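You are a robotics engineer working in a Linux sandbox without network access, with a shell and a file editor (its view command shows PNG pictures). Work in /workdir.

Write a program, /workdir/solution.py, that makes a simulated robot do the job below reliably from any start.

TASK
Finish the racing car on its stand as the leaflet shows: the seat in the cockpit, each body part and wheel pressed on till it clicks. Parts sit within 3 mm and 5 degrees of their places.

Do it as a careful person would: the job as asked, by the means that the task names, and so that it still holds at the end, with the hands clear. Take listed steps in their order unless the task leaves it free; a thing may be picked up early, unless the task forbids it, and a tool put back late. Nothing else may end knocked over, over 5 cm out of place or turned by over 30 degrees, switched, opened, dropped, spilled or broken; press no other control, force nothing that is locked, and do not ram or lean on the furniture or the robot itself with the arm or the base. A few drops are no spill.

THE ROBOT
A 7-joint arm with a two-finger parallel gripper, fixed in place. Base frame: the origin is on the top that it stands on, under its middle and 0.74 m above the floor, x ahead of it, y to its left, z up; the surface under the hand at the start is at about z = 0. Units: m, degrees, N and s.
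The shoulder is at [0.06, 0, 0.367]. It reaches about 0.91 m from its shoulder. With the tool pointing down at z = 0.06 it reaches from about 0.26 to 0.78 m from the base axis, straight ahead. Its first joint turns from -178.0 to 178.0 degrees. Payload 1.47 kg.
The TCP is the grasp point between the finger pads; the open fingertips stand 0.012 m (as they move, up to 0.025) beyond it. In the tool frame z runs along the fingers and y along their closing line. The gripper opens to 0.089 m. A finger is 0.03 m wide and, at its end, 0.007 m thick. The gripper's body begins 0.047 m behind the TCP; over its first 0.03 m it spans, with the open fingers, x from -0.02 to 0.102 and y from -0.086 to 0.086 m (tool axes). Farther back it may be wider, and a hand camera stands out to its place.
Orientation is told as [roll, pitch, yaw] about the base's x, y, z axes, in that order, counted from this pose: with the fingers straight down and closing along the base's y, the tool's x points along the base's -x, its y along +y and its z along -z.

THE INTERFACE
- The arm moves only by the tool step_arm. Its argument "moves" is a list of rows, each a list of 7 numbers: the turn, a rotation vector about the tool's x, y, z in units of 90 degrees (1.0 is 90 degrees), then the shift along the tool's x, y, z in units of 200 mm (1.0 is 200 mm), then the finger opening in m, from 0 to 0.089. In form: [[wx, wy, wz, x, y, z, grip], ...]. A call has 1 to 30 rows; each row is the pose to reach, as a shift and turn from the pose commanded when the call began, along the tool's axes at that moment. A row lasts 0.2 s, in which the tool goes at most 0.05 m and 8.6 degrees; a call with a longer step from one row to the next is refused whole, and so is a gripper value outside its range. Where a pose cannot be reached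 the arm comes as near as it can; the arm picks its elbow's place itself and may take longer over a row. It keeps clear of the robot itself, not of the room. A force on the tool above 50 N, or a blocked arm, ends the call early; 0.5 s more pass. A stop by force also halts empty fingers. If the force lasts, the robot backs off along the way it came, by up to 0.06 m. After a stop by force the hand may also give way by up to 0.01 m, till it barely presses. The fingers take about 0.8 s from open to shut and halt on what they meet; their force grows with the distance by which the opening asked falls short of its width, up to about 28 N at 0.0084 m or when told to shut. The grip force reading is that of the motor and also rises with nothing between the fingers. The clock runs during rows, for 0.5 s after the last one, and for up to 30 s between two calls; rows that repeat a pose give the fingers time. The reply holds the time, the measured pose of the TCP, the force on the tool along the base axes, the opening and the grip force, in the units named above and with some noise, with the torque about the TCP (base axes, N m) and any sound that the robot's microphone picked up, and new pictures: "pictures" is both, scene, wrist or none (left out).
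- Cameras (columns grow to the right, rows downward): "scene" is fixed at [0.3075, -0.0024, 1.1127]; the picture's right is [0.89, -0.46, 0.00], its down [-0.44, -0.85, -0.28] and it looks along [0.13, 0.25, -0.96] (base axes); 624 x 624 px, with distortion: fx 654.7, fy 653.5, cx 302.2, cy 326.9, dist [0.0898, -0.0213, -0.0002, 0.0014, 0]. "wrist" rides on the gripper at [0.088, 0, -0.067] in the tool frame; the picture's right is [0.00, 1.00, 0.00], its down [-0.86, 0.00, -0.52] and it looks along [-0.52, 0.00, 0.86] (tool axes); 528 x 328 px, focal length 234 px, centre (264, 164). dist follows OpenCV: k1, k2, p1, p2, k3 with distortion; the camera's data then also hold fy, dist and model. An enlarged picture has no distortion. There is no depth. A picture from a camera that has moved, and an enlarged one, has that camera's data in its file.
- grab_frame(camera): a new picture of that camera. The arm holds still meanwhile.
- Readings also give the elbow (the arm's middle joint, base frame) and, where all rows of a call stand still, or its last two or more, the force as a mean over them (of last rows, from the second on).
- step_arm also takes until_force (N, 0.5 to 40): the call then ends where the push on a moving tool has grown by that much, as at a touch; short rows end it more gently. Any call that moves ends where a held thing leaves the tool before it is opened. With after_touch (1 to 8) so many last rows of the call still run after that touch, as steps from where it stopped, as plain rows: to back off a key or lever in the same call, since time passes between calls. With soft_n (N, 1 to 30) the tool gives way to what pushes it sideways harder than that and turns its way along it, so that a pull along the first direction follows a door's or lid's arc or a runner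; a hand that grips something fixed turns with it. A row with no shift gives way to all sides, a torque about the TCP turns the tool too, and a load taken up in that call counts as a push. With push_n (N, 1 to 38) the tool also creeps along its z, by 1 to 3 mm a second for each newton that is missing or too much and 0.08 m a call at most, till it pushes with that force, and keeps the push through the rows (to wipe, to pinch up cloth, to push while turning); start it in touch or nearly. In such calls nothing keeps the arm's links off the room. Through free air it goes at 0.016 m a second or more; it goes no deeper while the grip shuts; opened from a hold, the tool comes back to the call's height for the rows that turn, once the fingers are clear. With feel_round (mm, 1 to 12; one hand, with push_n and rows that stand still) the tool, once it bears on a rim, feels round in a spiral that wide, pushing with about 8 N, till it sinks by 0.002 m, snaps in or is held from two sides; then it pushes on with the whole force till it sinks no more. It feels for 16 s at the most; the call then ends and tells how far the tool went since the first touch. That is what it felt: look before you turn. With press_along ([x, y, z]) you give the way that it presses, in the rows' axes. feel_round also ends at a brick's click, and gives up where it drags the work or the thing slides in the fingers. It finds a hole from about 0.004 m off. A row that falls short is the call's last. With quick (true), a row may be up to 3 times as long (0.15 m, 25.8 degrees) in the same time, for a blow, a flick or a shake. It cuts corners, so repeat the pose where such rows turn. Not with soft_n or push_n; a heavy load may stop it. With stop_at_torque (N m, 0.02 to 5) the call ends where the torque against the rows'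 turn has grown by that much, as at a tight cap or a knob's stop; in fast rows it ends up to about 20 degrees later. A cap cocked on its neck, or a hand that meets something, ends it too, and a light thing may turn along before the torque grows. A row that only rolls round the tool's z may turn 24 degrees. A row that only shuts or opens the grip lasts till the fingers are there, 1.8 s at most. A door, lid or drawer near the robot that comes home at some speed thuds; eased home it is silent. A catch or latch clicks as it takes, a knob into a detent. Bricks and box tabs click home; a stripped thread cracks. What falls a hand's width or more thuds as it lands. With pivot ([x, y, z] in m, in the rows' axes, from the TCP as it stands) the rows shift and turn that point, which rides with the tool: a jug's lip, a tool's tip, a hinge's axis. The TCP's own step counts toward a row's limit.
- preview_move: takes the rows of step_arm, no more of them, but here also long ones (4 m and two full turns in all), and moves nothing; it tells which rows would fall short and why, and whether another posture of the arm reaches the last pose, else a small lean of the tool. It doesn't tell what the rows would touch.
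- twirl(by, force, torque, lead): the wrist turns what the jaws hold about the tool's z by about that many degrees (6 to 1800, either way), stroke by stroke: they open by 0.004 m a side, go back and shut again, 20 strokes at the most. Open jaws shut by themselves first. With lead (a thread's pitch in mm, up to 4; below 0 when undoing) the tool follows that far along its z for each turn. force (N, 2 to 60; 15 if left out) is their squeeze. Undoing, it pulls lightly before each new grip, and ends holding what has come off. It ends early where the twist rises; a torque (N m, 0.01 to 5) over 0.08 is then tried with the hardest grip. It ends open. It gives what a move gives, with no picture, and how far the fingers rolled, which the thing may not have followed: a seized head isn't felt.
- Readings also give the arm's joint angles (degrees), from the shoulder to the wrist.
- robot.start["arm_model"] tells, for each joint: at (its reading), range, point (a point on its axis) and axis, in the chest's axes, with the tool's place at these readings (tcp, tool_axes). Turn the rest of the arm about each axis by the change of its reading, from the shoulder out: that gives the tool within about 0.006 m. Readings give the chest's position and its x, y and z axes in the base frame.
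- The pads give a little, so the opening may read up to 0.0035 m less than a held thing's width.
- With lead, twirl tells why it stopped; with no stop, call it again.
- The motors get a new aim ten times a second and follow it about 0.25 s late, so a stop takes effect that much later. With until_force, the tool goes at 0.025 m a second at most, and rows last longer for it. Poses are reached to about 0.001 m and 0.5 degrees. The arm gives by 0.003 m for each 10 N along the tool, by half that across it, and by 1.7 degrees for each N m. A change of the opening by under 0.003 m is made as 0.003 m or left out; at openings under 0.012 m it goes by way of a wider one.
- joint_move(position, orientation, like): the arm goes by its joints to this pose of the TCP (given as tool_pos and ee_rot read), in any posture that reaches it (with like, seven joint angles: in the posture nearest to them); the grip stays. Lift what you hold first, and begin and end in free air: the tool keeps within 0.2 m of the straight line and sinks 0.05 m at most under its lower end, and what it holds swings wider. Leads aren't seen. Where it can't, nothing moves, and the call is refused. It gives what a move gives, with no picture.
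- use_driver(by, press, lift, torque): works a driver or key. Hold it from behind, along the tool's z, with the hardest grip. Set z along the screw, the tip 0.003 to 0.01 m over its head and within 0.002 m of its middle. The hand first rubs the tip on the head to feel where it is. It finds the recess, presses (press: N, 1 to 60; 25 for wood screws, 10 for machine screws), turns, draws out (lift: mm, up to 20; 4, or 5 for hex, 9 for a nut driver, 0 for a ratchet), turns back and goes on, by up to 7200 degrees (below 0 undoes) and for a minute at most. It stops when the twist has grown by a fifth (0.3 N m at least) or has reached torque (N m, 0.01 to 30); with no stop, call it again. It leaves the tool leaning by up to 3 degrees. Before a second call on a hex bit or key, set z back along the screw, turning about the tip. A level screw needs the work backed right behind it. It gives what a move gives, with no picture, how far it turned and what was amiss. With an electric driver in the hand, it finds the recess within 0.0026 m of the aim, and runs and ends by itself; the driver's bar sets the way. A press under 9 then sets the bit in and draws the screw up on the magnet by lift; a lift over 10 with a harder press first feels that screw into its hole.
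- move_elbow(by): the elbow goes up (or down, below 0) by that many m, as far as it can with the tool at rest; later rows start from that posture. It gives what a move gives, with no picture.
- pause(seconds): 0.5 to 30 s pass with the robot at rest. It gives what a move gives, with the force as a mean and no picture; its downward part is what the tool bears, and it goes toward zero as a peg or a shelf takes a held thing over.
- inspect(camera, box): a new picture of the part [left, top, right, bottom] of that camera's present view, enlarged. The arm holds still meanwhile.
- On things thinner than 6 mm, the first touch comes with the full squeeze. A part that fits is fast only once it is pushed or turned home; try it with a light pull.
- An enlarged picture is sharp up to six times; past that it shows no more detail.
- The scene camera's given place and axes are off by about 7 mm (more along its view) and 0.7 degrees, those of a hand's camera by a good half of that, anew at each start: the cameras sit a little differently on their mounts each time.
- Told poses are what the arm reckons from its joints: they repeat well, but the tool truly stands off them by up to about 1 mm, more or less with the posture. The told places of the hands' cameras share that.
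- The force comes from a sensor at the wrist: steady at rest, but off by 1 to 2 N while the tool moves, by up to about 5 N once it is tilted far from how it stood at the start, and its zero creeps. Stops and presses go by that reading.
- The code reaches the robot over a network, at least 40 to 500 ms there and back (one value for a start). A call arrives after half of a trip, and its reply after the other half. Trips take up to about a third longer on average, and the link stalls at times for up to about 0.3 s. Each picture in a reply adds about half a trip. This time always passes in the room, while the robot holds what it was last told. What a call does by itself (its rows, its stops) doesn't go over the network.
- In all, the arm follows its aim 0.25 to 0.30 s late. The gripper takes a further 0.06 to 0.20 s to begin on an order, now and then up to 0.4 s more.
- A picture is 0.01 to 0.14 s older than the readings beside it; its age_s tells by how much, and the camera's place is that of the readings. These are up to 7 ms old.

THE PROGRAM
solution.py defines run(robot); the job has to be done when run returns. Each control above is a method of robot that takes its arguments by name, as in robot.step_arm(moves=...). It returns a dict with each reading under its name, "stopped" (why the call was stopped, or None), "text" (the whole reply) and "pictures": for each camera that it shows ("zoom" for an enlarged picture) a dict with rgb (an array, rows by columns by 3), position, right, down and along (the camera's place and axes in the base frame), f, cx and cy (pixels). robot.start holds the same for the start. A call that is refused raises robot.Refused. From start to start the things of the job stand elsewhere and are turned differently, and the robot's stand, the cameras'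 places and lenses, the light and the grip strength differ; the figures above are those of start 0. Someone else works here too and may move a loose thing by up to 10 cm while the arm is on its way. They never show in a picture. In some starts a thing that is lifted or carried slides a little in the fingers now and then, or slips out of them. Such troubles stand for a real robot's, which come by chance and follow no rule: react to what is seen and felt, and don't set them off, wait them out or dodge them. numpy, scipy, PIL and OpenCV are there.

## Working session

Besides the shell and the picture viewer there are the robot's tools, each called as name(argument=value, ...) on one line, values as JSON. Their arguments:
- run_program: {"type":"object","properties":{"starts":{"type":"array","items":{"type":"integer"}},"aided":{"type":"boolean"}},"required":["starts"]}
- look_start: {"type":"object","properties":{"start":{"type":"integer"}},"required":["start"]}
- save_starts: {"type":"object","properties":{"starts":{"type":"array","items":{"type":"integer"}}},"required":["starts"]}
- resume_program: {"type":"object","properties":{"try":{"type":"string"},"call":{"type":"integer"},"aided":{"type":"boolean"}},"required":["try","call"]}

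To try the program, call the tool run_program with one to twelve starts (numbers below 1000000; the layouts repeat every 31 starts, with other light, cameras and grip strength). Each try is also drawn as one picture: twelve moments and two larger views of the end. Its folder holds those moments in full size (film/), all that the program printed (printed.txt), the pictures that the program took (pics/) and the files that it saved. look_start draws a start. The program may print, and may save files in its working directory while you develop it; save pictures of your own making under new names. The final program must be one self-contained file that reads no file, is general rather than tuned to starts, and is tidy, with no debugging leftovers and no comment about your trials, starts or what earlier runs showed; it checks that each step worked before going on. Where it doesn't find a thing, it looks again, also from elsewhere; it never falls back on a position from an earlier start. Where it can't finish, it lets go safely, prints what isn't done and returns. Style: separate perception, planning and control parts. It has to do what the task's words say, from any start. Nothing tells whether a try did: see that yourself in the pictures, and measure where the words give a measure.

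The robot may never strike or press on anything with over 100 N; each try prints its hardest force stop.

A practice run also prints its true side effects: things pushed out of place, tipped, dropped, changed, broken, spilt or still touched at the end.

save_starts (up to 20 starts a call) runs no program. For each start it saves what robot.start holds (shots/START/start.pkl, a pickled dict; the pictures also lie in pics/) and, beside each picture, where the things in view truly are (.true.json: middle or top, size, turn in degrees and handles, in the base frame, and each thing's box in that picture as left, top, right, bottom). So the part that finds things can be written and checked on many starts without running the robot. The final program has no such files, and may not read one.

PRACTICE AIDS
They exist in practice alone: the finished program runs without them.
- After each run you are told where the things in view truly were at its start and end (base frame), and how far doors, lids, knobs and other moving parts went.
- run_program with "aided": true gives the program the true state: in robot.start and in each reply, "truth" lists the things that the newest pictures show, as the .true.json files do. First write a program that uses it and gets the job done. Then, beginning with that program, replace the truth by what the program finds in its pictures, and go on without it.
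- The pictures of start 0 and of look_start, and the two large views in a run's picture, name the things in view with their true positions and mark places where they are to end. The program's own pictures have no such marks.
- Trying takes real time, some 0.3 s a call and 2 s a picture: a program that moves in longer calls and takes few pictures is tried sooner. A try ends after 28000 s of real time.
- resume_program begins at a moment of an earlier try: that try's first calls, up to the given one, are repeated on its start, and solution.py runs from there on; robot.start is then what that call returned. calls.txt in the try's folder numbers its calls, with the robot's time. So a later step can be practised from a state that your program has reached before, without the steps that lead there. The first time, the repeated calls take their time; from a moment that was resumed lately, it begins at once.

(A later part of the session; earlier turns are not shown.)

```bash
cd /workdir; cat src/55_grips.py src/50_routes.py
```

```text
# ======================================================================
# Planning: the leaflet's steps, and how to take hold of each part
# ======================================================================

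# Where a part belongs on the car; from there, the shift to where the push begins and to where the hand looks.
Place = namedtuple("Place", "title part pose entry hover")


def place(title, part, position, entry, aside=(0, 0, 0), angle=0):
    entry = np.array(entry) * MM
    hover = entry * (1 + 5 * MM / np.linalg.norm(entry)) + np.array(aside) * MM
    return Place(title, part, shift(np.array(position) * MM) @ turn(EZ, angle), entry, hover)


STEPS = [
    place("seat", "seat", (0, -15.6, 38.0), (0, 0, 20.5)),
    place("right side pod", "right pod", (28.8, 17.6, 34.2), (0, 0, 9), aside=(4, 0, 0)),
    place("left side pod", "left pod", (-28.8, 17.6, 34.2), (0, 0, 9), aside=(-4, 0, 0)),
    place("engine cowl", "cowl", (0, 56.8, 50.1), (0, 0, 9), aside=(0, 3, 0)),
    place("front aerofoil", "aerofoil", (0, -131.8, 33.5), (0, 0, 9)),
    place("nose cone", "nose", (0, -89.7, 50.1), (0, 0, 9), aside=(0, -3, 0)),
    place("tail spoiler", "spoiler", (0, 126.9, 50.2), (0, 0, 9)),
    place("right front wheel", "front wheel", (50.7, FRONT_AXLE, AXLE_HEIGHT), (15, 0, 0)),
    place("left front wheel", "front wheel", (-50.7, FRONT_AXLE, AXLE_HEIGHT), (-15, 0, 0), angle=180),
    place("right rear wheel", "rear wheel", (49.9, REAR_AXLE, AXLE_HEIGHT), (15, 0, 0)),
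    place("left rear wheel", "rear wheel", (-49.9, REAR_AXLE, AXLE_HEIGHT), (-15, 0, 0), angle=180),
]

# The fingertips close along the axis, at the point or up to the bite beyond it, and stay over the floor (all in
# mm). Only a firm pinch serves to press the part on; the others fetch it to where a firm one can be had.
Pinch = namedtuple("Pinch", "point axis width bite floor slides firm")


def firm(point, axis, width, bite, floor=1.5, slides=(0,)):
    return Pinch(point, axis, width, bite, floor, slides, True)


def light(point, axis, width, bite):
    return Pinch(point, axis, width, bite, 1.5, (0, -9, 9, -14, 14), False)


def pod_pinches(side):
    return [firm((4.8 * side, 0, 6), EY, 56.8, 2), light((-5 * side, 0, 6), EY, 56.8, 4),
            light((0, -8, 13), EX, 25.4, 9), light((0, -24, 13), EX, 25.4, 9), light((-2 * side, 16, 10), EX, 23, 8)]


WHEEL_PINCHES = [firm((3.5, 0, 0), turn(EX, spin)[:3, 1], 41.8, 8, slides=(0, -3, 3, -9, 9)) for spin in range(0, 180, 30)]
PINCHES = {
    "seat": [firm((0, 10, 29.5), EX, 19.8, 7, floor=22.5, slides=(0, -6, 6)),
             light((0, 9, 24), EX, 19.8, 12), light((0, 5, 10), EX, 19.8, 7), light((0, 0, 5), EY, 31.7, 6)],
    "right pod": pod_pinches(1),
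    "left pod": pod_pinches(-1),
    "cowl": [firm((0, -20, 19), EX, 29.3, 10, floor=6), light((0, -40, 20), EX, 29.3, 12),
             light((0, 5, 14), EX, 27.5, 10), light((0, 30, 9), EX, 22.5, 7),
             light((9, -36, 17.6), EZ, 35.2, 4), light((-9, -36, 17.6), EZ, 35.2, 4)],
    "aerofoil": [firm((0, 1.35, 8.5), EY, 22.9, 4, floor=4.5), light((0, 1.35, 9.5), EY, 22.9, 5),
                 light((51, 0, 5), EY, 28.6, 3.5), light((-51, 0, 5), EY, 28.6, 3.5), light((0, -5, 6.5), EZ, 13, 3)],
    "nose": [firm((0, 14, 9), EX, 25.2, 7), light((0, 10, 11.5), EX, 25, 9), light((0, 38, 10), EX, 27, 8),
             light((0, -14, 9), EX, 22, 7), light((0, -34, 6), EX, 19, 4),
             light((8, 28, 8.8), EZ, 17.7, 4), light((-8, 28, 8.8), EZ, 17.7, 4)],
    "spoiler": [firm((0, 0, 25), EX, 56.5, 11), light((0, 0, 31), EX, 56.5, 16), light((0, 0, 18), EX, 56.5, 10),
                light((27, 0, 30), EY, 26.7, 10), light((-27, 0, 30), EY, 26.7, 10)],
    "front wheel": WHEEL_PINCHES,
    "rear wheel": WHEEL_PINCHES,
}
TILTS, LEANS, SKEWS = (0, -12, 12, -24, 24, -36, 36, -48, 48), (0, -9, 9, -18, 18, -27, 27), (-20, 20, -40, 40)
PAD_HALF_WIDTH, FINGER_THICKNESS = 16 * MM, 7 * MM
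APPROACH, LIFT, CLEAR, RELEASE = 0.085, 0.09, 1.2 * MM, 6 * MM
DETOUR = 12.0

# The fingers have to straddle the span. Where they are set askew, the part swivels into line as they shut.
Grip = namedtuple("Grip", "cost key tool span width swivel firm")
Pick = namedtuple("Pick", "grip opening draw")
# How a held part is put down: the tool's pose, how the part then lies, and by how many degrees it has to fall for that.
Stance = namedtuple("Stance", "cost tool rest fall")


def inward_at(where, car):
    return car[:3, :3] @ -where.entry / np.linalg.norm(where.entry)


def grips_on(part, skews):
    """Ways to close the fingers on a part as it lies, the best first."""
    grips, wheel, upright = [], is_wheel(part), is_upright(part)
    for (number, pinch), skew in itertools.product(enumerate(PINCHES[part.name]), skews):
        point = carry(part.pose, np.array(pinch.point) * MM)
        swivel = shift(point) @ turn(EZ, skew) @ shift(-point)
        axis, width = (swivel @ part.pose)[:3, :3] @ pinch.axis, pinch.width * MM
        straddle = (width + 2 * PAD_HALF_WIDTH * abs(swivel[0, 1])) / swivel[0, 0]
        if abs(axis[2]) > 0.4 or (pinch.floor > 2 and not upright) or (skew and (pinch.firm or straddle > 0.06)):
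            continue
        for side, tilt, lean in itertools.product((1, -1), TILTS, LEANS):
            across = np.cross(EZ, side * axis) / np.linalg.norm(axis[:2])
            frame = pose(np.column_stack([across, side * axis, np.cross(across, side * axis)]), point)
            frame = frame @ turn(EX, lean) @ turn(EY, tilt)
            droop = PAD_HALF_WIDTH * abs(frame[2, 0]) + (straddle / 2 + 4 * MM + FINGER_THICKNESS) * abs(frame[2, 1])
            for slide in pinch.slides:
                height = frame[2, 3] + slide * MM * frame[2, 0] - droop - pinch.floor * MM
                bite = min(pinch.bite * MM, height / -frame[2, 2])
                if bite >= 0:
                    cost = ((not pinch.firm) + 0.6 * (tilt / 12) ** 2 + (0.3 if wheel and upright else 2) * (lean / 9) ** 2
                            + (slide / 9) ** 2 + (skew / 20) ** 2 + 2 * (1 - bite / (pinch.bite * MM)))
                    grips.append(Grip(cost, (part.name, *part.middle.round(2), number, side, tilt, lean, slide, skew),
                                      frame @ shift(slide * MM, 0, bite - fingertip(width)), straddle, width, swivel,
                                      pinch.firm and (wheel or upright and lean == 0)))
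    return sorted(grips, key=lambda grip: grip.cost)


def in_hand(part, tool):
    """The part as a body in the tool's axes."""
    load = part.at(inverse(tool) @ part.pose)
    return spun_towards(load, -EZ) if is_wheel(part) else load


def stances(load, width):
    """Ways to put a held part down, the best first: flat on one of its sides, or on an edge from which it falls there."""
    found, falls = [], np.arange(0, 90, 4)
    points = balanced_points(load.name) @ load.pose[:3, :3].T
    for rest in resting(load.name):
        down = load.pose[:3, :3] @ -rest.pose[2, :3]
        hinge, lean = hinge_between(down, EZ)
        heights = (points @ np.transpose([turn(hinge, fall)[:3, :3] @ down for fall in falls])).max(0)
        brink = np.argmax(np.r_[np.diff(heights), 0] <= 0)
        for fall in falls[:max(1, brink - 1)]:
            part = on_table(load.at(rest.pose @ inverse(load.pose) @ turn(hinge, -fall) @ load.pose))
            tool = part.pose @ inverse(load.pose)
            if lean - fall < 76 and over_table(tool, width + RELEASE):
                found.append(Stance(tipped(rest) / 6 + 0.6 * (fall / 12) ** 2 + 0.2 * ((lean - fall) / 12) ** 2, tool, rest, fall))
                break
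    return sorted(found, key=lambda stance: stance.cost)


class Planner:
    """Chooses grips and spots that the arm reaches and where nothing is in the way."""

    def __init__(self, start):
        self.joints = Joints(start)
        self.failed = set()

    def strain(self, *tools):
        """A cost for tool poses that are awkward for the arm; infinite for those out of its reach."""
        cost = 0.0
        for tool in tools:
            angles = self.joints.solve(tool)
            if angles is None:
                return math.inf
            cost = max(cost, (abs(angles[6]) - 125) / 20, (45 - angles[3]) / 10, (abs(angles[4]) - 40) / 20)
        return cost

    def mounting_cost(self, load, width, where, car, obstacles):
        """What it costs to bring a part, held so, to its place and to let go there; infinite if that can't be done."""
        home = car.pose @ where.pose @ inverse(load.pose)
        if home[2, 2] > -0.6 or not over_table(home, width + RELEASE):
            return math.inf
        hover = shift(car.pose[:3, :3] @ where.hover) @ home
        poses = [home, hover] + [shift(0, 0, rise) @ tool for tool in (home, hover) for rise in (0.02, 0.05)]
        gap = room(poses, width + RELEASE, None, [car] + obstacles, 3 * MM)
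        return self.strain(home, shift(0, 0, LIFT) @ hover) + (3 * MM - gap) / MM if gap > 0.5 * MM else math.inf

    def onward_cost(self, part, grip, where, car, obstacles):
        """What it costs to go on from a grip: to the car, or else by way of the table, and more upright than before."""
        load = in_hand(part, grip.tool)
        cost = self.mounting_cost(load, grip.width, where, car, obstacles) if grip.firm else math.inf
        if cost < DETOUR:
            return cost
        if is_upright(part):
            return DETOUR
        return DETOUR + min([stance.cost for stance in stances(load, grip.width) if tipped(stance.rest) < tipped(part) - 30],
                            default=math.inf)

    def way_out(self, part, grip, obstacles):
        """The level shift after which the gripped part can go straight up; None if there is none."""
        column = Body(part.name, [Solid(solid.stuff, np.r_[points, points + LIFT * EZ] / MM)
                                  for solid, points in zip(part.solids, part.points)])
        wanted = min(CLEAR, part.gap(obstacles, 2 * CLEAR) - 0.3 * MM)
        load, ways = part.at(inverse(grip.tool) @ part.pose), [turn(EZ, angle)[:3, 0] for angle in range(0, 360, 20)]

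        def goes_up(draw, spare):
            rises = [shift(draw + rise * EZ) @ grip.tool for rise in (0.015, 0.03, 0.05, 0.07, LIFT)]
            return (column.at(shift(draw)).gap(obstacles, spare) >= spare
                    and room(rises, grip.width, None, obstacles, CLEAR) >= CLEAR and self.strain(rises[0]) < math.inf)

        if goes_up(np.zeros(3), wanted):
            return np.zeros(3)
        for length in np.arange(0.005, 0.1, 0.005):
            ways = [way for way in ways if room([shift(way * length + 2 * MM * EZ) @ grip.tool], grip.width, load,
                                                obstacles, wanted) >= wanted]
            for way in ways:
                if goes_up(way * length, 4 * MM):
                    return way * length + 2 * MM * EZ
        return None

    def clear_rise(self, tool, load, opening, obstacles):
        """How far a gripped part has to go up till it and the hand have room to be carried off."""
        rises = np.arange(WHEEL_LIFT, LIFT, 0.01)
        return next((rise for rise in rises if room([shift(0, 0, rise) @ tool], opening, load, obstacles, 0.014) >= 0.014), LIFT)

    def entry_for(self, part, grip, obstacles):
        """The opening with which the hand gets to a grip and what that costs; None if it doesn't."""
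        poses = [grip.tool @ shift(0, 0, -back) for back in (0, 0.02, 0.04, 0.06, APPROACH)]
        for penalty, spare in ((0, 14 * MM), (0.5, 10 * MM), (1.5, 6.5 * MM)):
            opening = grip.span + spare
            gap = room(poses, opening, None, obstacles, 4 * MM)
            if gap > CLEAR and over_table(grip.tool, opening) and room(poses[:2], opening, None, [part], 0.5 * MM) >= 0.5 * MM:
                return opening, penalty + (4 * MM - gap) / MM
        return None

    def best_of(self, grips, part, where, car, obstacles, present=None, detour=math.inf):
        """The cheapest of these ways to take a part for its place, or None. One near the present pose is preferred."""
        best, best_cost, things = None, math.inf, [car] + obstacles
        for grip in grips:
            cost = grip.cost + (present is not None and apart(present, grip.tool)[1] > 10)
            if cost + (0 if grip.firm else DETOUR) >= best_cost or grip.key in self.failed:
                continue
            entry = self.entry_for(part, grip, things)
            if entry is None:
                continue
            cost += entry[1] + self.strain(grip.tool, grip.tool @ shift(0, 0, -APPROACH))
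            gripped = part.at(grip.swivel @ part.pose)
            onward = self.onward_cost(gripped, grip, where, car, obstacles) if cost < best_cost else math.inf
            if cost + onward < best_cost and onward < detour and gripped.gap(things, 0) >= part.gap(things, 0):
                draw = self.way_out(gripped, grip, things)
                if draw is not None:
                    best, best_cost = Pick(grip, entry[0], draw), cost + onward
        return best

    def pick(self, part, where, car, obstacles, present=None):
        """The best way to take a part for its place, with the fingers askew only if nothing else will do; or None."""
        return (self.best_of(grips_on(part, [0]), part, where, car, obstacles, present)
                or self.best_of(grips_on(part, SKEWS), part, where, car, obstacles, present))

    def leads_on(self, part, where, car, obstacles):
        """Whether a part that lay so could be taken: straight to the car if it is upright."""
        upright = is_upright(part)
        grips = [grip for grip in grips_on(part, [0]) if grip.firm or not upright]
        return self.best_of(grips, part, where, car, obstacles, detour=DETOUR if upright else math.inf) is not None

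    def first_to_take(self, part, where, car, obstacles):
        """The part itself, or else a loose neighbour without which it could be taken."""
        near = [other for other in obstacles if other.name in SHAPES and part.gap([other], 0.05) < 0.05]
        if near and not self.pick(part, where, car, obstacles):
            for other in sorted(near, key=lambda other: part.gap([other], 0.05)):
                if self.pick(part, where, car, [body for body in obstacles if body is not other]):
                    return other
        return part

    def spare_spot(self, load, width, where, car, obstacles, near):
        """A stance for a held part on free table before the car, from which it can be taken on; None if there is none."""
        spots = [carry(car.pose, [x, y, 0]) * [1, 1, 0] for x in np.arange(-0.24, 0.25, 0.03) for y in np.arange(-0.24, 0.01, 0.03)]
        spots.sort(key=lambda spot: math.dist(spot, near) + 2 * abs(math.dist(spot[:2], SHOULDER[:2]) - 0.45))
        things = [car] + obstacles
        for stance, (spare, ease) in itertools.product(stances(load, width), ((0.04, 1), (0.015, 3))):
            spare += 0.04 * (stance.fall > 10)
            for spot, angle in itertools.product(spots, (0, 180, 90, -90, 45, -45, 135, -135)):
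                there = shift(spot) @ turn(EZ, heading(car.pose @ where.pose) + angle)
                tool, rest = there @ stance.tool, stance.rest.at(there @ stance.rest.pose)
                poses = [tool, tool @ shift(0, 0, -0.05)]
                if (rest.gap(things, spare) >= spare and room(poses, width + RELEASE, None, things, 0.01) >= 0.01
                        and self.strain(*poses) < ease and self.leads_on(rest, where, car, obstacles)):
                    return stance._replace(tool=tool, rest=rest)
        return None


# ======================================================================
# Planning: tool poses and the ways between them
# ======================================================================

POINTING_DOWN = pose(np.diag([-1.0, 1.0, -1.0]))
SHOULDER = np.array([0.06, 0.0, 0.367])
WRIST_REACH = 0.642
JOINT_MARGINS = np.array([3, 3, 3, 2, 3, 3, 12])
TRAVEL_HEIGHT, LOOKOUT_HEIGHT = 0.16, 0.42
OVER_PARTS, WHEEL_LIFT = 0.06, (AXLE_HEIGHT - 21) * MM


def tool_pose(position, angles):
    roll, pitch, yaw = angles
    return shift(position) @ turn(EZ, yaw) @ turn(EY, pitch) @ turn(EX, roll) @ POINTING_DOWN


def tool_angles(tool):
    axes = tool @ POINTING_DOWN
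    return np.degrees([math.atan2(axes[2, 1], axes[2, 2]), -math.asin(axes[2, 0]), math.atan2(axes[1, 0], axes[0, 0])])


def bearing(point):
    return math.degrees(math.atan2(point[1] - SHOULDER[1], point[0] - SHOULDER[0]))


def from_polar(azimuth, radius, height, twist, lean_side=0.0, lean_in=0.0):
    """A tool pose as the arm sees it. The last joint runs from end to end as the twist goes from 0 to 360."""
    lean = pose(rotation(np.radians([lean_side, lean_in, 0.0])))
    return (shift(*SHOULDER[:2], 0) @ turn(EZ, azimuth) @ shift(radius, 0, height) @ lean @ turn(EZ, -twist)
            @ POINTING_DOWN)


def to_polar(tool):
    azimuth = bearing(tool[:3, 3])
    axes = turn(EZ, -azimuth) @ tool @ POINTING_DOWN
    hinge, degrees = hinge_between(EZ, axes[:3, 2])
    lean = hinge * math.radians(degrees)
    twist = -heading(rotation(-lean) @ axes[:3, :3]) % 360
    return np.array([azimuth, math.dist(tool[:2, 3], SHOULDER[:2]), tool[2, 3], twist, *np.degrees(lean[:2])])


class Joints:
    """The arm's chain of joints, from the model that the robot gives."""

    def __init__(self, start):
        model = start["arm_model"]
        chest = pose(np.transpose(start["chest axes"]), start["chest position"])
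        self.readings, self.limits = np.array(model["at"]), np.array(model["range"])
        self.points, self.axes = carry(chest, model["point"]), np.array(model["axis"]) @ chest[:3, :3].T
        self.tool = chest @ pose(np.transpose(model["tool_axes"]), model["tcp"])

    def chain(self, angles):
        """The tool's pose, and a point on each joint's axis with that axis."""
        link, points, axes = np.eye(4), [], []
        for point, axis, change in zip(self.points, self.axes, np.radians(angles - self.readings)):
            points.append(carry(link, point))
            axes.append(link[:3, :3] @ axis)
            spin = rotation(axis * change)
            link = link @ pose(spin, point - spin @ point)
        return link @ self.tool, np.array(points), np.array(axes)

    def solve(self, tool):
        """Joint angles for a tool pose, with the elbow up and well inside every range; None if there are none."""
        azimuth, radius, _, twist, _, _ = to_polar(tool)
        angles = np.array([azimuth, 110 * radius - 40, 0, 205 - 190 * radius, 0, 35, twist - 180])
        for attempt in range(25):
            reached, points, axes = self.chain(angles)
            miss = np.r_[tool[:3, 3] - reached[:3, 3], 0.3 * rotation_vector(tool @ inverse(reached))]
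            if np.linalg.norm(miss) < 0.5 * MM and attempt > 3:
                inside = (angles > self.limits[:, 0] + JOINT_MARGINS) & (angles < self.limits[:, 1] - JOINT_MARGINS)
                return angles if inside.all() and math.dist(points[4], SHOULDER) < WRIST_REACH else None
            rates = np.r_[np.cross(axes, reached[:3, 3] - points).T, 0.3 * axes.T]
            undo = rates.T @ np.linalg.inv(rates @ rates.T + 1e-4 * np.eye(6))
            settle = -np.radians(angles) * [0, 0, 0.5, 0, 0.1, 0, 0] * (attempt < 12)
            change = undo @ (miss - rates @ settle) + settle
            angles = angles + np.degrees(change) * min(1.0, 0.4 / np.abs(change).max())
        return None


def line(start, goal, stride=0.045, sweep=8.0):
    """Poses along the straight way, without the first."""
    distance, angle = apart(start, goal)
    count = max(1, math.ceil(distance / stride), math.ceil(angle / sweep))
    step = inverse(start) @ goal
    six = np.r_[step[:3, 3], rotation_vector(step)]
    return [start @ nudge(six * k / count) for k in range(1, count + 1)]


def arc(start, goal, stride):
    """Poses along the way round the robot between two polar poses, without the first."""
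    fine = [from_polar(*spot) for spot in np.linspace(start, goal, 13)]
    steps = np.array([apart(a, b) for a, b in zip(fine, fine[1:])])
    count = math.ceil(12 * (steps.max(0) / [stride, 7.8]).max())
    return [from_polar(*spot) for spot in np.linspace(start, goal, count + 1)[1:]]


def room(poses, opening, load, obstacles, enough):
    """The least gap that the hand and its load (a body in the tool's axes) keep along the poses."""
    for tool in poses:
        enough = hand(tool, opening).gap(obstacles, enough)
        if load is not None:
            enough = load.at(tool @ load.pose).gap(obstacles, enough)
        if enough < 0:
            break
    return enough


def over_table(tool, opening):
    """Whether the hand stays off the table: the fingertips by a hair, the rest by more."""
    lows = hand(tool, opening).lows[:, 2]
    return lows.min() > 0.5 * MM and np.delete(lows, FINGER_ENDS).min() > 6 * MM


def carrying_height(load, tools):
    """The least height for the TCP on the way with a load.

    Parts pass over whatever may lie loose on the table. Wheels come last, when the table is bare, and go at the
    height of their axles, for the farther one falls the faster it rolls off."""
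    hang = max(tool[2, 3] - load.at(tool @ load.pose).low[2] for tool in tools)
    return hang + (WHEEL_LIFT if is_wheel(load) else OVER_PARTS)


def route(start, goal, opening, load, obstacles):
    """Poses from one polar pose up, round the robot and down to another, as low as leaves room; None if none does."""
    def raised(spot, height, nearest=0.0, farthest=1.0, aside=0):
        return np.r_[spot[0] + aside, np.clip(spot[1], nearest, farthest), max(spot[2], height), spot[3:]]

    heights, stride = [TRAVEL_HEIGHT, 0.22, 0.28, 0.36], 0.044
    if load is not None:
        lowest = carrying_height(load, [from_polar(*start), from_polar(*goal)])
        heights = [*np.arange(lowest, TRAVEL_HEIGHT, 0.02), *np.maximum(heights, lowest)]
        stride = 0.012 if is_wheel(load) else 0.02
    near = np.abs(start - goal)[[0, 3]].max() < 25
    for margin, aside, height in itertools.product((0.012, 0.004), (0, -12, 12), heights):
        first, last = (raised(spot, min(height, max(TRAVEL_HEIGHT, heights[0]))) for spot in (start, goal))
        ways = [[first, last]] if near else []
        ways += [[first, *(raised(spot, height, 0.3, farthest, aside) for spot in (start, goal)), last]
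                 for farthest in (0.66, 0.5, 0.42, 0.34) if height < 0.3 or farthest < 0.45]
        for way in ways:
            middle = [tool for a, b in zip(way, way[1:]) for tool in arc(a, b, stride)]
            if room([from_polar(*first)] + middle, opening, load, obstacles, margin) >= margin:
                return arc(start, first, stride) + middle + arc(last, goal, stride)
    return None
```

```bash
cd /workdir; cat src/30_edges.py src/40_search.py; cat dev/hooks.py dev/build.sh dev/sum.sh
```

```text
# ======================================================================
# Perception: colours, outlines and fitting a shape to pictures
# ======================================================================

TINTS = {
    "wood": (0.00, 0.00, 0.00),
    "white": (0.15, -0.12, 0.19),
    "teal": (-0.25, -0.85, 0.20),
    "yellow": (-0.25, 0.15, -0.80),
    "red": (-1.10, 0.74, 0.00),
    "dark": (-1.00, -0.10, 0.19),
    "brown": (-0.86, 0.05, 0.08),
    "steel": (-0.12, -0.08, 0.14),
    "gold": (-0.70, 0.25, -0.45),
}
TINT_SPREAD = np.array([0.45, 0.10, 0.10])
# Upright teal faces mirror the wood and keep only so small a part of their tint.
TEAL_GAIN = 3.0
STUFFS = list(TINTS)
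TINT_TABLE = np.array([TINTS[stuff] for stuff in STUFFS])


def tints_of(rgb):
    """Brightness, redness and blueness on a log scale, counted from those of the table's wood."""
    red, green, blue = np.moveaxis(np.log(cv2.GaussianBlur(rgb, (0, 0), 0.7) + 15.0), -1, 0)
    colours = np.stack([green, red - green, blue - green], -1)
    wooden = (red - blue > 0.31) & (red - blue < 0.8) & (green > 4.6)
    wood = np.median(colours[wooden], 0) if wooden.mean() > 0.03 else (5.2, 0.15, -0.28)
    return (colours - wood).astype(np.float32)


class View:
    """A picture with its camera. The mount is the camera's true pose in its told pose."""

    def __init__(self, picture, mount=np.eye(4)):
        self.rgb = picture["rgb"].astype(np.float32)
        self.f, self.centre = picture["f"], np.array([picture["cx"], picture["cy"]])
        self.size = np.array(self.rgb.shape[1::-1])
        axes = np.column_stack([picture["right"], picture["down"], picture["along"]])
        left, _, right = np.linalg.svd(axes)
        self.told = pose(left @ right, picture["position"])
        self.camera = self.told @ mount
        self.tints = tints_of(self.rgb)

    def pixels(self, seen):
        """Where points in the camera's axes fall in the picture."""
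        return seen[..., :2] / np.maximum(seen[..., 2:], 1e-3) * self.f + self.centre

    def project(self, points):
        return self.pixels(carry(inverse(self.camera), points))

    def grain(self, point):
        """The width of a pixel at a point."""
        return max(carry(inverse(self.camera), point)[2], 0.02) / self.f

    def rays(self, pixels):
        """Directions through pixels, in the camera's axes, with a depth of one."""
        return np.c_[(pixels - self.centre) / self.f, np.ones(len(pixels))]

    def onto_level(self, pixels, height):
        rays = self.rays(pixels) @ self.camera[:3, :3].T
        runs = (height - self.camera[2, 3]) / np.minimum(rays[:, 2:], -1e-3)
        return self.camera[:3, 3] + rays * runs

    def holds(self, pixels, margin=0):
        return ((pixels > margin) & (pixels < self.size - margin)).all(-1)

    def sample(self, layer, pixels):
        grid = (pixels - 0.5).astype(np.float32)
        return cv2.remap(layer, grid[..., 0], grid[..., 1], cv2.INTER_LINEAR, borderMode=cv2.BORDER_REPLICATE)


def first_hits(rays, bodies):
    """Depth, stuff and body number of what each camera ray meets first; bodies are (solids, pose in the camera)."""
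    depth, stuff, owner = np.full(len(rays), np.inf), np.zeros(len(rays), int), np.full(len(rays), -1)
    units = rays / np.linalg.norm(rays, axis=1, keepdims=True)
    for number, (solids, seen) in enumerate(bodies):
        eye, local = inverse(seen)[:3, 3], rays @ seen[:3, :3]
        middles = carry(seen, [solid.middle for solid in solids])
        misses = (middles ** 2).sum(1)[:, None] - (middles @ units.T).clip(0) ** 2
        for solid, miss in zip(solids, misses):
            near = np.flatnonzero(miss < solid.radius ** 2)
            if len(near):
                runs = solid.hit(eye, local[near])
                first = runs < depth[near]
                chosen = near[first]
                depth[chosen], stuff[chosen], owner[chosen] = runs[first], STUFFS.index(solid.stuff), number
    return depth, stuff, owner


class Outline:
    """Points on the visible borders between a shape's stuffs and what lies beside them."""

    def __init__(self, view, solids, seen, others, spacing):
        points, normals, stuffs = [np.zeros((0, 3))], [np.zeros((0, 2))], []
        for solid in solids:
            ahead = carry(seen, solid.points)
            if solid.plain or ahead[:, 2].min() < 0.01:
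                continue
            flat = view.pixels(ahead)
            ring = cv2.convexHull(flat.astype(np.float32), returnPoints=False).ravel()
            follow = np.roll(ring, -1)
            sides = flat[follow] - flat[ring]
            lengths = np.linalg.norm(sides, axis=1) + 1e-9
            ends = np.cumsum(lengths)
            stops = np.arange(spacing / 2, ends[-1], spacing)
            side = np.searchsorted(ends, stops)
            share = 1 - (ends[side] - stops) / lengths[side]
            first, second = solid.points[ring[side]], solid.points[follow[side]]
            points.append(first + share[:, None] * (second - first))
            normals.append(sides[side, ::-1] * [1, -1] / lengths[side, None])
            stuffs += [STUFFS.index(solid.stuff)] * len(side)
        self.points, self.normals = np.concatenate(points), np.concatenate(normals)
        self.inner = self.outer = np.array(stuffs, int)
        self.pixels = view.pixels(carry(seen, self.points))
        self.keep(view.holds(self.pixels, 3))
        rays = view.rays(np.r_[self.pixels - self.normals, self.pixels + 2 * self.normals])
        depth, stuff, owner = (part.reshape(2, -1) for part in first_hits(rays, [(solids, seen)] + others))
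        own_depth = carry(seen, self.points)[:, 2]
        self.outer = stuff[1]
        self.keep((owner[0] == 0) & (stuff[0] == self.inner) & (stuff[1] != self.inner)
                  & (depth[1] > own_depth - 3 * MM - 4 * own_depth / view.f))

    def keep(self, chosen):
        for name in ("points", "normals", "pixels", "inner", "outer"):
            setattr(self, name, getattr(self, name)[chosen])

    def match(self, view, reach):
        """Looks across the outline for the change of stuff; sets each point's offset (px) and strength."""
        self.offsets = self.strengths = np.zeros(len(self.points))
        if not len(self.points):
            return self
        reach = int(math.ceil(reach))
        span = int(np.clip(reach // 3, 3, 8))
        steps = np.arange(-reach - span, reach + span) + 0.5
        lines = self.pixels[:, None] + self.normals[:, None] * steps[:, None]
        along = self.normals[:, None, ::-1] * [1, -1]
        tints, rgb = (sum(view.sample(layer, lines + k * along) for k in (-1.2, 0, 1.2)) / 3
                      for layer in (view.tints, view.rgb))
        change = TINT_TABLE[self.inner] - TINT_TABLE[self.outer]
        weights = change / TINT_SPREAD ** 2
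        weights /= (weights * change).sum(1, keepdims=True)
        weights[self.inner == STUFFS.index("teal")] *= TEAL_GAIN
        inside = ((tints - TINT_TABLE[self.outer][:, None]) * weights[:, None]).sum(2).clip(-0.3, 1.2)
        sums = np.c_[np.zeros(len(inside)), np.cumsum(inside, 1)]
        at = np.arange(span, span + 2 * reach + 1)
        falls = sum((2 * sums[:, at] - sums[:, at - k] - sums[:, at + k]) / k for k in (2, span)) / 2
        best = (falls * (1 - 0.4 * np.linspace(-1, 1, len(at)) ** 2)).argmax(1)
        rows = np.arange(len(best))
        window = rgb[rows[:, None], at[best][:, None] + np.arange(-3, 3)]
        slopes = (np.diff(window, axis=1) * (window[:, -1:] - window[:, :1])).sum(2).clip(1e-6) ** 2
        self.offsets = best - reach + slopes @ np.arange(-2, 3) / slopes.sum(1)
        self.strengths = (falls[rows, best] / 0.6).clip(0, 1) * view.holds(lines[rows, at[best]], 3)
        return self


def adjust(solids, views, place, others, spreads, reaches):
    """Finds the numbers for which place(numbers, view) lays the shape on its edges in every view.

    The spreads tell how far each number may be from zero, the reaches how far (m) each round looks for
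    edges. Also returns the share of the outline that lies on an edge, and how uncertain each number is."""
    numbers, probes = np.zeros(len(spreads)), np.eye(len(spreads)) * 1e-6
    prior = np.diag(1 / np.square(spreads))
    for reach in reaches:
        slopes, misses, weights, slack = [], [], [], []
        for view in views:
            seen = place(numbers, view)
            grain = max(seen[2, 3], 0.02) / view.f
            spacing = np.clip(max(1.5 * MM, reach / 2) / grain, 2.5, 14)
            outline = Outline(view, solids, seen, others(numbers, view), spacing).match(view, max(2.5, reach / grain))
            moved = np.array([view.pixels(carry(place(numbers + probe, view), outline.points)) for probe in probes])
            slopes.append(((moved - outline.pixels) * outline.normals).sum(2).T * grain / 1e-6)
            misses.append(outline.offsets * grain)
            weights.append(outline.strengths ** 2)
            slack.append(np.full(len(outline.points), max(0.3 * MM, 0.5 * grain, reach / 5)))
        slopes, misses, weights, slack = map(np.concatenate, (slopes, misses, weights, slack))
        step = np.zeros(len(spreads))
        for softness in (4, 3, 2, 1, 1, 1):
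            trust = weights / (1 + ((misses - slopes @ step) / (softness * slack)) ** 2) / (2 * slack) ** 2
            firmness = slopes.T @ (slopes * trust[:, None]) + prior
            step = np.linalg.solve(firmness, slopes.T @ (trust * misses) - prior @ numbers)
        numbers = numbers + step
    on_edge = (weights > 0.12) & (np.abs(misses - slopes @ step) < 2 * slack)
    return numbers, on_edge.sum() / max(len(on_edge), 15), np.sqrt(np.diag(np.linalg.inv(firmness)))


def fit(body, views, others, spreads, reaches, frame=np.eye(4)):
    """Moves a body onto its edges. The six spreads hold for shifts and turns along the frame's axes."""
    hinge = pose(frame[:3, :3], body.middle)

    def placed(numbers):
        return hinge @ nudge(numbers) @ inverse(hinge) @ body.pose

    near = {view: [(other.solids, inverse(view.camera) @ other.pose) for other in others] for view in views}
    numbers, support, _ = adjust(body.solids, views, lambda numbers, view: inverse(view.camera) @ placed(numbers),
                                 lambda _, view: near[view], spreads, reaches)
    return body.at(placed(numbers)), support


# ======================================================================
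# Perception: finding things by their colours
# ======================================================================

# Rows: the stuff expected. Columns: the stuff seen (wood, white, teal, yellow, red, dark).
AGREEMENT = np.array([[0.0, -0.4, -0.7, -0.7, -0.7, -0.4],
                      [-0.5, 1.0, -1.0, -1.0, -1.0, 0.0],
                      [-1.0, -0.2, 1.0, -1.0, -1.0, 0.1],
                      [-0.6, -1.0, -1.0, 1.0, -1.0, -0.3],
                      [-0.3, -1.0, -1.0, -1.0, 1.0, 0.1],
                      [-0.7, 0.0, -0.7, -0.5, -0.5, 1.0],
                      [0.0, 0.0, -1.0, -1.0, -0.5, 0.3],
                      [0.0, 0.3, -1.0, -1.0, -1.0, 0.3],
                      [0.3, 0.0, -1.0, 1.0, 0.6, 0.4]], np.float32)
UNPAINTED = 255


def ramp(values, low, high):
    return ((values - low) / (high - low)).clip(0, 1)


def colour_shares(view):
    """For each pixel, how much it looks like wood, white, teal, yellow, red and dark stuff."""
    brightness, redness, blueness = np.moveaxis(view.tints, -1, 0)
    greyness = blueness - redness
    wooden = ((np.abs(greyness - 0.05) < 0.17) & (brightness > -0.3)).astype(np.float32)
    window = (int(0.08 * view.f / max(view.camera[2, 3], 0.1)) + 1,) * 2
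    glare = cv2.blur(greyness * wooden, window) / (cv2.blur(wooden, window) + 0.05)
    teal, red = ramp(-redness, 0.25, 0.45), ramp(redness, 0.3, 0.5)
    yellow = ramp(-blueness, 0.25, 0.45) * (1 - red) * (1 - teal)
    plain = 1 - teal - red - yellow
    grey, dim = ramp(greyness - glare.clip(0), 0.08, 0.19), ramp(-brightness, 0.2, 0.55)
    white, dark = plain * grey * (1 - dim), plain * np.maximum(grey * dim, ramp(-brightness, 0.8, 1.2))
    return np.dstack([plain - white - dark, white, teal, yellow, red, dark])


def silhouettes(view, body):
    """Outline in the picture and stuff of each of a body's solids, the farthest first."""
    into_view = inverse(view.camera)
    ahead = [(carry(into_view, points), solid) for points, solid in zip(body.points, body.solids)]
    ahead.sort(key=lambda piece: -np.linalg.norm(piece[0].mean(0)))
    return [(cv2.convexHull(view.pixels(points * [1, 1, 0] + points.clip(0.02) * EZ).astype(np.float32))[:, 0],
             STUFFS.index(solid.stuff)) for points, solid in ahead if points[:, 2].max() > 0.03]


def paint(canvas, shapes):
    for outline, stuff in shapes:
        cv2.fillConvexPoly(canvas, ((outline - 0.5) * 8).round().astype(np.int32), stuff, shift=3)
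    return canvas


def grown(mask, pixels):
    side = 2 * max(1, round(pixels)) + 1
    return cv2.dilate(mask.astype(np.uint8), cv2.getStructuringElement(cv2.MORPH_ELLIPSE, (side, side))) > 0


class Evidence:
    """What a view shows beside the bodies that are already accounted for."""

    def __init__(self, view, known):
        self.view, self.shares = view, colour_shares(view)
        self.open = np.ones(view.size[::-1], bool)
        for body in known:
            self.cover(body)

    def cover(self, body):
        covered = paint(np.zeros(self.open.shape, np.uint8), [(ring, 1) for ring, _ in silhouettes(self.view, body)])
        self.open &= ~grown(covered, min(1 + 1.5 * MM / self.view.grain(body.middle), 6))

    def patches(self, stuffs, height, least, most):
        """Middle and width (m) of each patch of these stuffs whose area (square mm) lies in the range."""
        mask = (self.shares[..., [STUFFS.index(stuff) for stuff in stuffs]].sum(2) > 0.6) & self.open
        _, _, boxes, middles = cv2.connectedComponentsWithStats(mask.astype(np.uint8))
        found = []
        for box, spot in zip(boxes[1:], self.view.onto_level(middles[1:] + 0.5, height)):
            grain = self.view.grain(spot)
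            if least < box[4] * (grain / MM) ** 2 < most:
                found.append((spot, max(box[2:4]) * grain))
        return found

    def judge(self, bodies, slack):
        """Slides each body by up to the slack (m) to where the colours agree with it best.

        Gives for each the area (square mm) that speaks for it, that area's share of what should show, and the body."""
        view, grain = self.view, self.view.grain(bodies[0].middle)
        cell = max(1, int(1.3 * MM / grain))
        free, rim = round(slack / grain / cell), 2 + round(3 * MM / grain / cell)
        drawn = [silhouettes(view, body) for body in bodies]
        if not all(drawn):
            return []
        spread = np.concatenate([outline for shapes in drawn for outline, _ in shapes]).clip(-view.size, 2 * view.size)
        corner = np.floor(spread.min(0)).astype(int) - rim * cell
        size = (np.ptp(spread, axis=0) / cell).astype(int) + 2 * rim + 2
        crop = np.c_[np.eye(2), free * cell - corner]
        layers = np.dstack([self.shares, np.ones(self.open.shape, np.float32)]) * self.open[..., None]
        layers = cv2.warpAffine(layers, crop, tuple((size + 2 * free) * cell), flags=cv2.INTER_NEAREST)
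        layers = layers.reshape(-1, cell, size[0] + 2 * free, cell, 7).mean((1, 3))
        speaks = np.moveaxis(layers[..., :6] @ AGREEMENT.T, -1, 0).copy()
        verdicts = []
        for body, shapes in zip(bodies, drawn):
            stuffs = paint(np.full(size[::-1], UNPAINTED, np.uint8), [((ring - corner) / cell, k) for ring, k in shapes])
            inside = stuffs != UNPAINTED
            stuffs[grown(inside, rim) & ~grown(inside, 1)] = 0
            scores = sum(cv2.matchTemplate(speaks[k], (stuffs == k).astype(np.float32), cv2.TM_CCORR)
                         for k in {0} | {k for _, k in shapes})
            _, score, _, (column, row) = cv2.minMaxLoc(scores)
            shown = layers[row:row + size[1], column:column + size[0], 6][inside].sum()
            pixel = view.project(body.middle)[None] + (np.array([column, row]) - free) * cell
            slid = shift(view.onto_level(pixel, body.middle[2])[0] - body.middle) @ body.pose
            verdicts.append((score * (grain * cell / MM) ** 2, score / max(shown, 0.35 * inside.sum(), 1), body.at(slid)))
        return sorted(verdicts, key=lambda verdict: -verdict[0])


def leeway(body):
    """How far a part on the table may be from a first guess: three shifts and three turns."""
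    if not is_upright(body):
        return 15 * MM, 15 * MM, 1 * MM, 0.06, 0.06, 0.3
    return 15 * MM, 15 * MM, (1.2 if is_wheel(body) else 0.4) * MM, 0.004, 0.004, 0.3


def turned_about(body, spot, anchor, step):
    """The body at every so many degrees, with its anchor point over the spot."""
    return [body.at(shift(*spot[:2], 0) @ turn(EZ, angle) @ shift(*-anchor[:2], 0) @ body.pose)
            for angle in range(0, 360, step)]


def find_chassis(view, known):
    """The bare chassis, found from the teal cockpit in its dark frame, or None."""
    evidence, bare = Evidence(view, known), Body("chassis", CHASSIS)
    cockpit = np.array([0, -16.7, 50]) * MM
    guesses = [verdict for spot, _ in evidence.patches(["teal"], cockpit[2], 600, 3500) if within_reach(spot, 0.85)
               for verdict in evidence.judge(turned_about(bare, spot, cockpit, 6), 12 * MM)[:1]]
    for area, share, body in sorted(guesses, key=lambda verdict: -verdict[0])[:3]:
        if area > 3000 and share > 0.3:
            body, support = fit(body, [view], known, (0.02, 0.02, 3 * MM, 0.01, 0.01, 0.1), (0.010, 0.006, 0.003))
            if support > 0.5:
                return body
    return None


def within_reach(spot, radius):
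    return np.hypot(spot[0], spot[1]) < radius


def find_leaflet(views, hands, car):
    """The leaflet that stands behind the car: paper above its foot, wood before and beside it."""
    foot, rise, steps = np.linspace(-0.2, 0.2, 21), np.linspace(0.01, 0.06, 8), (2 * MM, 7 * MM)
    paper = [(x, 0.532 * z, z) for x in foot for z in (*steps, 0.02)]
    paper += [(side * (0.21 - step), 0.532 * z, z) for side in (-1, 1) for step in steps for z in rise]
    wood = [(x, -y, 0) for x in foot for y in (*steps, 0.02)]
    wood += [(side * (0.21 + step), 0.532 * z, z) for side in (-1, 1) for step in steps for z in rise]
    signs = np.r_[np.ones(len(paper)), -np.ones(len(wood))]
    layers = []
    for view, holder in zip(views, hands):
        evidence = Evidence(view, [car, holder, ROBOT_STAND])
        layer = (evidence.shares[..., 1] - evidence.shares[..., 0]) * evidence.open
        layers.append(np.pad(layer[1:-1, 1:-1], 1))
    best = car.pose @ shift(0, 0.19, 0)
    for across, along, step, angles in ((0.3, 0.11, 0.006, np.arange(-14, 15, 2)), (0.01, 0.01, MM, np.arange(-2, 2.1, 0.4))):
        offsets = np.array(list(itertools.product(np.arange(-across, across, step), np.arange(-along, along, step), [0.0])))
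        found = []
        for angle in angles:
            points = carry(best, carry(turn(EZ, angle), paper + wood) + offsets[:, None])
            scores = sum(view.sample(layer, view.project(points)) @ signs for view, layer in zip(views, layers))
            found.append((scores.max(), best @ shift(offsets[scores.argmax()]) @ turn(EZ, angle)))
        score, best = max(found, key=lambda entry: entry[0])
    return Body("leaflet", LEAFLET, best) if score > 0.3 * len(signs) else None


def facing_right(wheel, view):
    """The wheel, turned about if the view shows that its gold hub is on the other side."""
    eye = carry(inverse(wheel.pose), view.camera[:3, 3])
    hub = wheel.solids[-1].points * [np.sign(eye[0]), 1, 1]
    pixels = view.project(carry(wheel.pose, [hub * [1, k, k] for k in np.linspace(0.3, 0.9, 7)]))
    if abs(eye[0] - hub[0, 0]) < 0.25 * np.linalg.norm(eye) or not view.holds(pixels).all():
        return wheel
    _, redness, blueness = np.moveaxis(view.sample(view.tints, pixels), -1, 0)
    golden = (redness - blueness > 0.2).mean() > 0.25
    return wheel if golden == (eye[0] > 0) else wheel.at(wheel.pose @ turn(EZ, 180))


def recognise(view, spot, width, candidates, known):
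    """Which of the candidate bodies lies at a patch, fitted to the view, and its outline's support; None if none does."""
    evidence = Evidence(view, known)
    guesses = []
    for body in candidates:
        reach = max(width, np.linalg.norm((body.high - body.low)[:2])) / 2
        guesses += evidence.judge(turned_about(body, spot, body.middle, 15), min(reach, 0.06))
    finalists = []
    for _, share, body in sorted(guesses, key=lambda verdict: -verdict[0]):
        if len(finalists) < 7 and share > 0.15 and not any(
                other.name == body.name and apart(other.pose, body.pose)[1] < 40 for other in finalists):
            finalists.append(body)
    verdicts = []
    for body in finalists:
        body, support = fit(body, [view], known, leeway(body), (0.007, 0.004, 0.002, 0.001))
        verdicts += [(area * (1 + support), body, support) for area, share, _ in evidence.judge([body], 0)
                     if share > 0.4 and support > 0.4]
    if not verdicts:
        return None, 0.0
    _, best, support = max(verdicts, key=lambda verdict: verdict[0])
    return facing_right(best, view) if is_wheel(best) else best, support


# ---- development hooks
np.set_printoptions(precision=2,suppress=True,linewidth=200)
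_B=[]; _N=[0]; _LOG=open('log.txt','w') if __name__!='lib' else None
def log(*a):
    print(*a,file=_LOG,flush=True)
def six(T): return np.r_[T[:3,3]*1000,np.degrees(rotation_vector(T))].round(2)
def _overlay(view,bodies,others,tag):
    im=view.rgb.astype(np.uint8).copy()
    for b in bodies:
        o=Outline(view,b.solids,inverse(view.camera)@b.pose,[(c.solids,inverse(view.camera)@c.pose) for c in list(bodies)+list(others) if c is not b],6)
        for p in o.pixels: cv2.circle(im,tuple(int(v*16) for v in p-0.5),12,(255,0,255),-1,8,4)
    _N[0]+=1; cv2.putText(im,f'{_N[0]} {tag}',(4,14),0,0.45,(0,0,255)); cv2.imwrite(f'o{_N[0]:03d}.jpg',im[...,::-1]); return _N[0]
import pickle
_DUMP=open('fits.pkl','wb')
def _plain(b): return (b.name,[(s.stuff,s.points.astype(np.float32),s.plain) for s in b.solids] if b.name not in SHAPES else None,b.pose)
def _dump(who,view,bodies,others,*rest):
    pickle.dump((who,_N[0]+1,cv2.imencode('.jpg',view.rgb.astype(np.uint8),[cv2.IMWRITE_JPEG_QUALITY,98,cv2.IMWRITE_JPEG_SAMPLING_FACTOR,cv2.IMWRITE_JPEG_SAMPLING_FACTOR_444])[1].tobytes(),view.f,view.centre,view.told,view.camera,[_plain(b) for b in bodies if b],[_plain(b) for b in others],rest),_DUMP); _DUMP.flush()
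_fit=fit
def fit(body,views,others,spreads,reaches,frame=np.eye(4)):
    import sys
    b,s=_fit(body,views,others,spreads,reaches,frame); who=sys._getframe(1).f_code.co_name
    if who=='fit_load':
        who='load_in'
        if spreads is SLID: return b,s
    if who in('refine','load_in','part_on_car'): _dump(who,views[0],[body,b],others,spreads,reaches,frame)
    if who not in('recognise','find_chassis'):
        h=pose(frame[:3,:3],body.middle); n=_overlay(views[0],[b],others,f'{who} {body.name} {s:.2f}') if who!='car_seen_in' else 0
        log(f'   fit#{n} {who} {body.name} sup {s:.2f} moved',six(inverse(h)@b.pose@inverse(body.pose)@h))
    return b,s
_rec=recognise
def recognise(view,spot,width,resting,known):
    b,sp=_rec(view,spot,width,resting,known); _dump('recognise',view,[b],known,spot,width,[_plain(r) for r in resting]); n=_overlay(view,[b] if b else [],known,f'recognise {b and b.name}')
    log(f'   rec#{n}',spot.round(3).tolist(),b and (b.name,b.pose[:3,3].round(4).tolist(),round(heading(b.pose),1),round(float(b.pose[2,2]),2),round(float(sp),2))); return b,sp
def _wrap(cls,name,after):
    f=getattr(cls,name)
    def g(self,*a,**k):
        try: r=f(self,*a,**k)
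        except Trouble as t: log('  !',name,t); raise
        after(self,r,*a,**k); return r
    setattr(cls,name,g)
class _Count:
    def __init__(s,r): s._r=r; s.n=0; s.start=r.start; s.Refused=r.Refused; s.t=0
    def __getattr__(s,k):
        f=getattr(s._r,k)
        def g(**a):
            s.n+=1
            try: r=f(**a)
            except s.Refused as e: log('   refused',k,e); raise
            s.t=r.get('t',s.t); txt=s.txt=r['text']
            if k=='preview_move' and 'fall short' in txt: log('   preview',txt[:200])
            if r.get('stopped') or any(w in txt for w in('heard',)) or a.get('until_force',0)>8 or 'push_n' in a:
                log(f'   call {s.n} {k}',{q:v for q,v in a.items() if q!='moves'},(r.get('stopped') or '').replace('the force on the tool changed by as much as was asked','FORCE').split('; the commanded')[0],'|',' / '.join(l for l in txt.split('\n') if not l.startswith(('joint','elbow','chest','ee_rot','t:','tool_pos','stopped','moment','finger'))))
            return r
        return g
_wrap(Lookout,'calibrate',lambda s,r,v: log('calibrate',r,six(s.mount),six(s.car.pose)))
_wrap(Planner,'pick',lambda s,r,part,*a,**k: k.get('direct') is not None or log('  pick',part.name,r and (r.grip.key[4:],round(r.opening,4),r.draw.round(3).tolist(),r.grip.firm)))
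_wrap(Builder,'travel',lambda s,r,g: log(f'  travel -> {to_polar(g)} j {s.arm.joints.round().tolist()} call {_B[0].n}'))
_wrap(Builder,'finish',lambda s,r,w: log(f'== {w.title} {r} call {_B[0].n} t {_B[0].t}'))
_wrap(Lookout,'part_on_car',lambda s,r,w: log('  on car',r[1],r[0] and six(inverse(s.car.pose@w.pose)@r[0].pose)))
_wrap(Lookout,'refine',lambda s,r,p: log('  refine',p.name,r and six(r.pose)))
_wrap(Builder,'get_bearings',lambda s,r: log('leaflet centre',six(s.eyes.leaflet.pose@shift(0,0.0965,0))))
_wrap(Lookout,'load_in',lambda s,r,v,l: r is l or log('  slid',r and six(r.pose@inverse(l.pose)),r and _overlay(v,[r.at(s.tool_in(v)@r.pose)],s.known(v),'slid')))
_wrap(Arm,'raise_elbow',lambda s,r: log('  elbow',s.joints.round().tolist(),six(inverse(s.aim)@s.tool),_B[0].txt.split('\n')[0][:100]))
_wrap(Arm,'push',lambda s,r,d,f: log('  push',f,r,(s.tool[:3,3]*1000).round(1)))
_wrap(Arm,'feel',lambda s,r,d,f: log('  feel',f,(s.tool[:3,3]*1000).round(1)))
_wrap(Arm,'swing',lambda s,r,g,a: log('  swing',r,s.joints.round().tolist()))
_wrap(Builder,'set_down',lambda s,r: log('  set down'))
_wrap(Builder,'search',lambda s,r: log('  searched; missing',s.eyes.missing()))
_fr=facing_right
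def facing_right(wheel,view):
    r=_fr(wheel,view); eye = carry(inverse(wheel.pose), view.camera[:3, 3])
    hub = wheel.solids[-1].points * [np.sign(eye[0]), 1, 1]
    pixels = view.project(carry(wheel.pose, [hub * [1, k, k] for k in np.linspace(0.3, 0.9, 7)]))
    _, redness, blueness = np.moveaxis(view.sample(view.tints, pixels), -1, 0)
    log(f'   facing eye {eye[0]/np.linalg.norm(eye):.2f} gold {(redness - blueness > 0.2).mean():.2f} flipped',r is not wheel); return r

_wrap(Arm,'follow',lambda s,r,poses,**k: r or s.stopped or log('  ~ follow short',six(inverse(poses[-1])@s.tool),_B[0].txt.replace('\n',' / ')))
_print=print
def print(*a,**k):
    if 'file' not in k: _print('>>',*a,file=_LOG,flush=True)
    if 'file' in k or ':' in str(a[0]): _print(*a,**k)
_run=run
def run(robot):
    _B.append(_Count(robot)); _run(_B[0])
#!/bin/bash
cd /workdir; cat src/*.py "$@" > solution.py; python3 -m py_compile solution.py && rm -rf __pycache__
#!/bin/bash
# compact per-run summary
for d in "$@"; do echo "#### $d"; python3 - "$d" <<'P'
import sys,re
L=open(sys.argv[1]+'/log.txt').read().split('\n')
cur=[]; out=[]
for l in L:
    if l.startswith('>>'): cur.append('!'+l[3:].split(':')[-1])
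    elif 'heard' in l: cur.append(('h'+l.split('heard:')[1].split('/')[0].strip()[:12]+'@'+(re.search(r"until_force': ([\d]+)",l) or [0,'-'])[1]).replace('snap@26',''))
    elif l.startswith('  feel'): cur.append('f'+l.split()[1])
    elif l.startswith('  set down'): cur.append('SD')
    elif l.startswith('  slid'): cur.append('slid')
    elif l.startswith('  searched'): cur.append('S'+l.split('missing')[1].strip().replace('[]',''))
    elif 'flipped True' in l: cur.append('FLIP')
    elif l.startswith('  on car'):
        v=[float(x) for x in re.findall(r'-?\d+\.\d*',l)]
        cur.append(('ok' if 'True' in l else 'BAD')+(f'{sum(x*x for x in v[:3])**.5:.1f}/{sum(x*x for x in v[3:])**.5:.1f}' if v else ''))
    elif l.startswith('=='):
        w=l[3:].split(' call ')[0]; out.append(''.join(x[0] for x in w.split()[:-1])+('' if w.endswith('True') else ' FAILED')+'['+' '.join(cur)+']'); cur=[]
print(' '.join(out),' '.join(cur))
P
done
```

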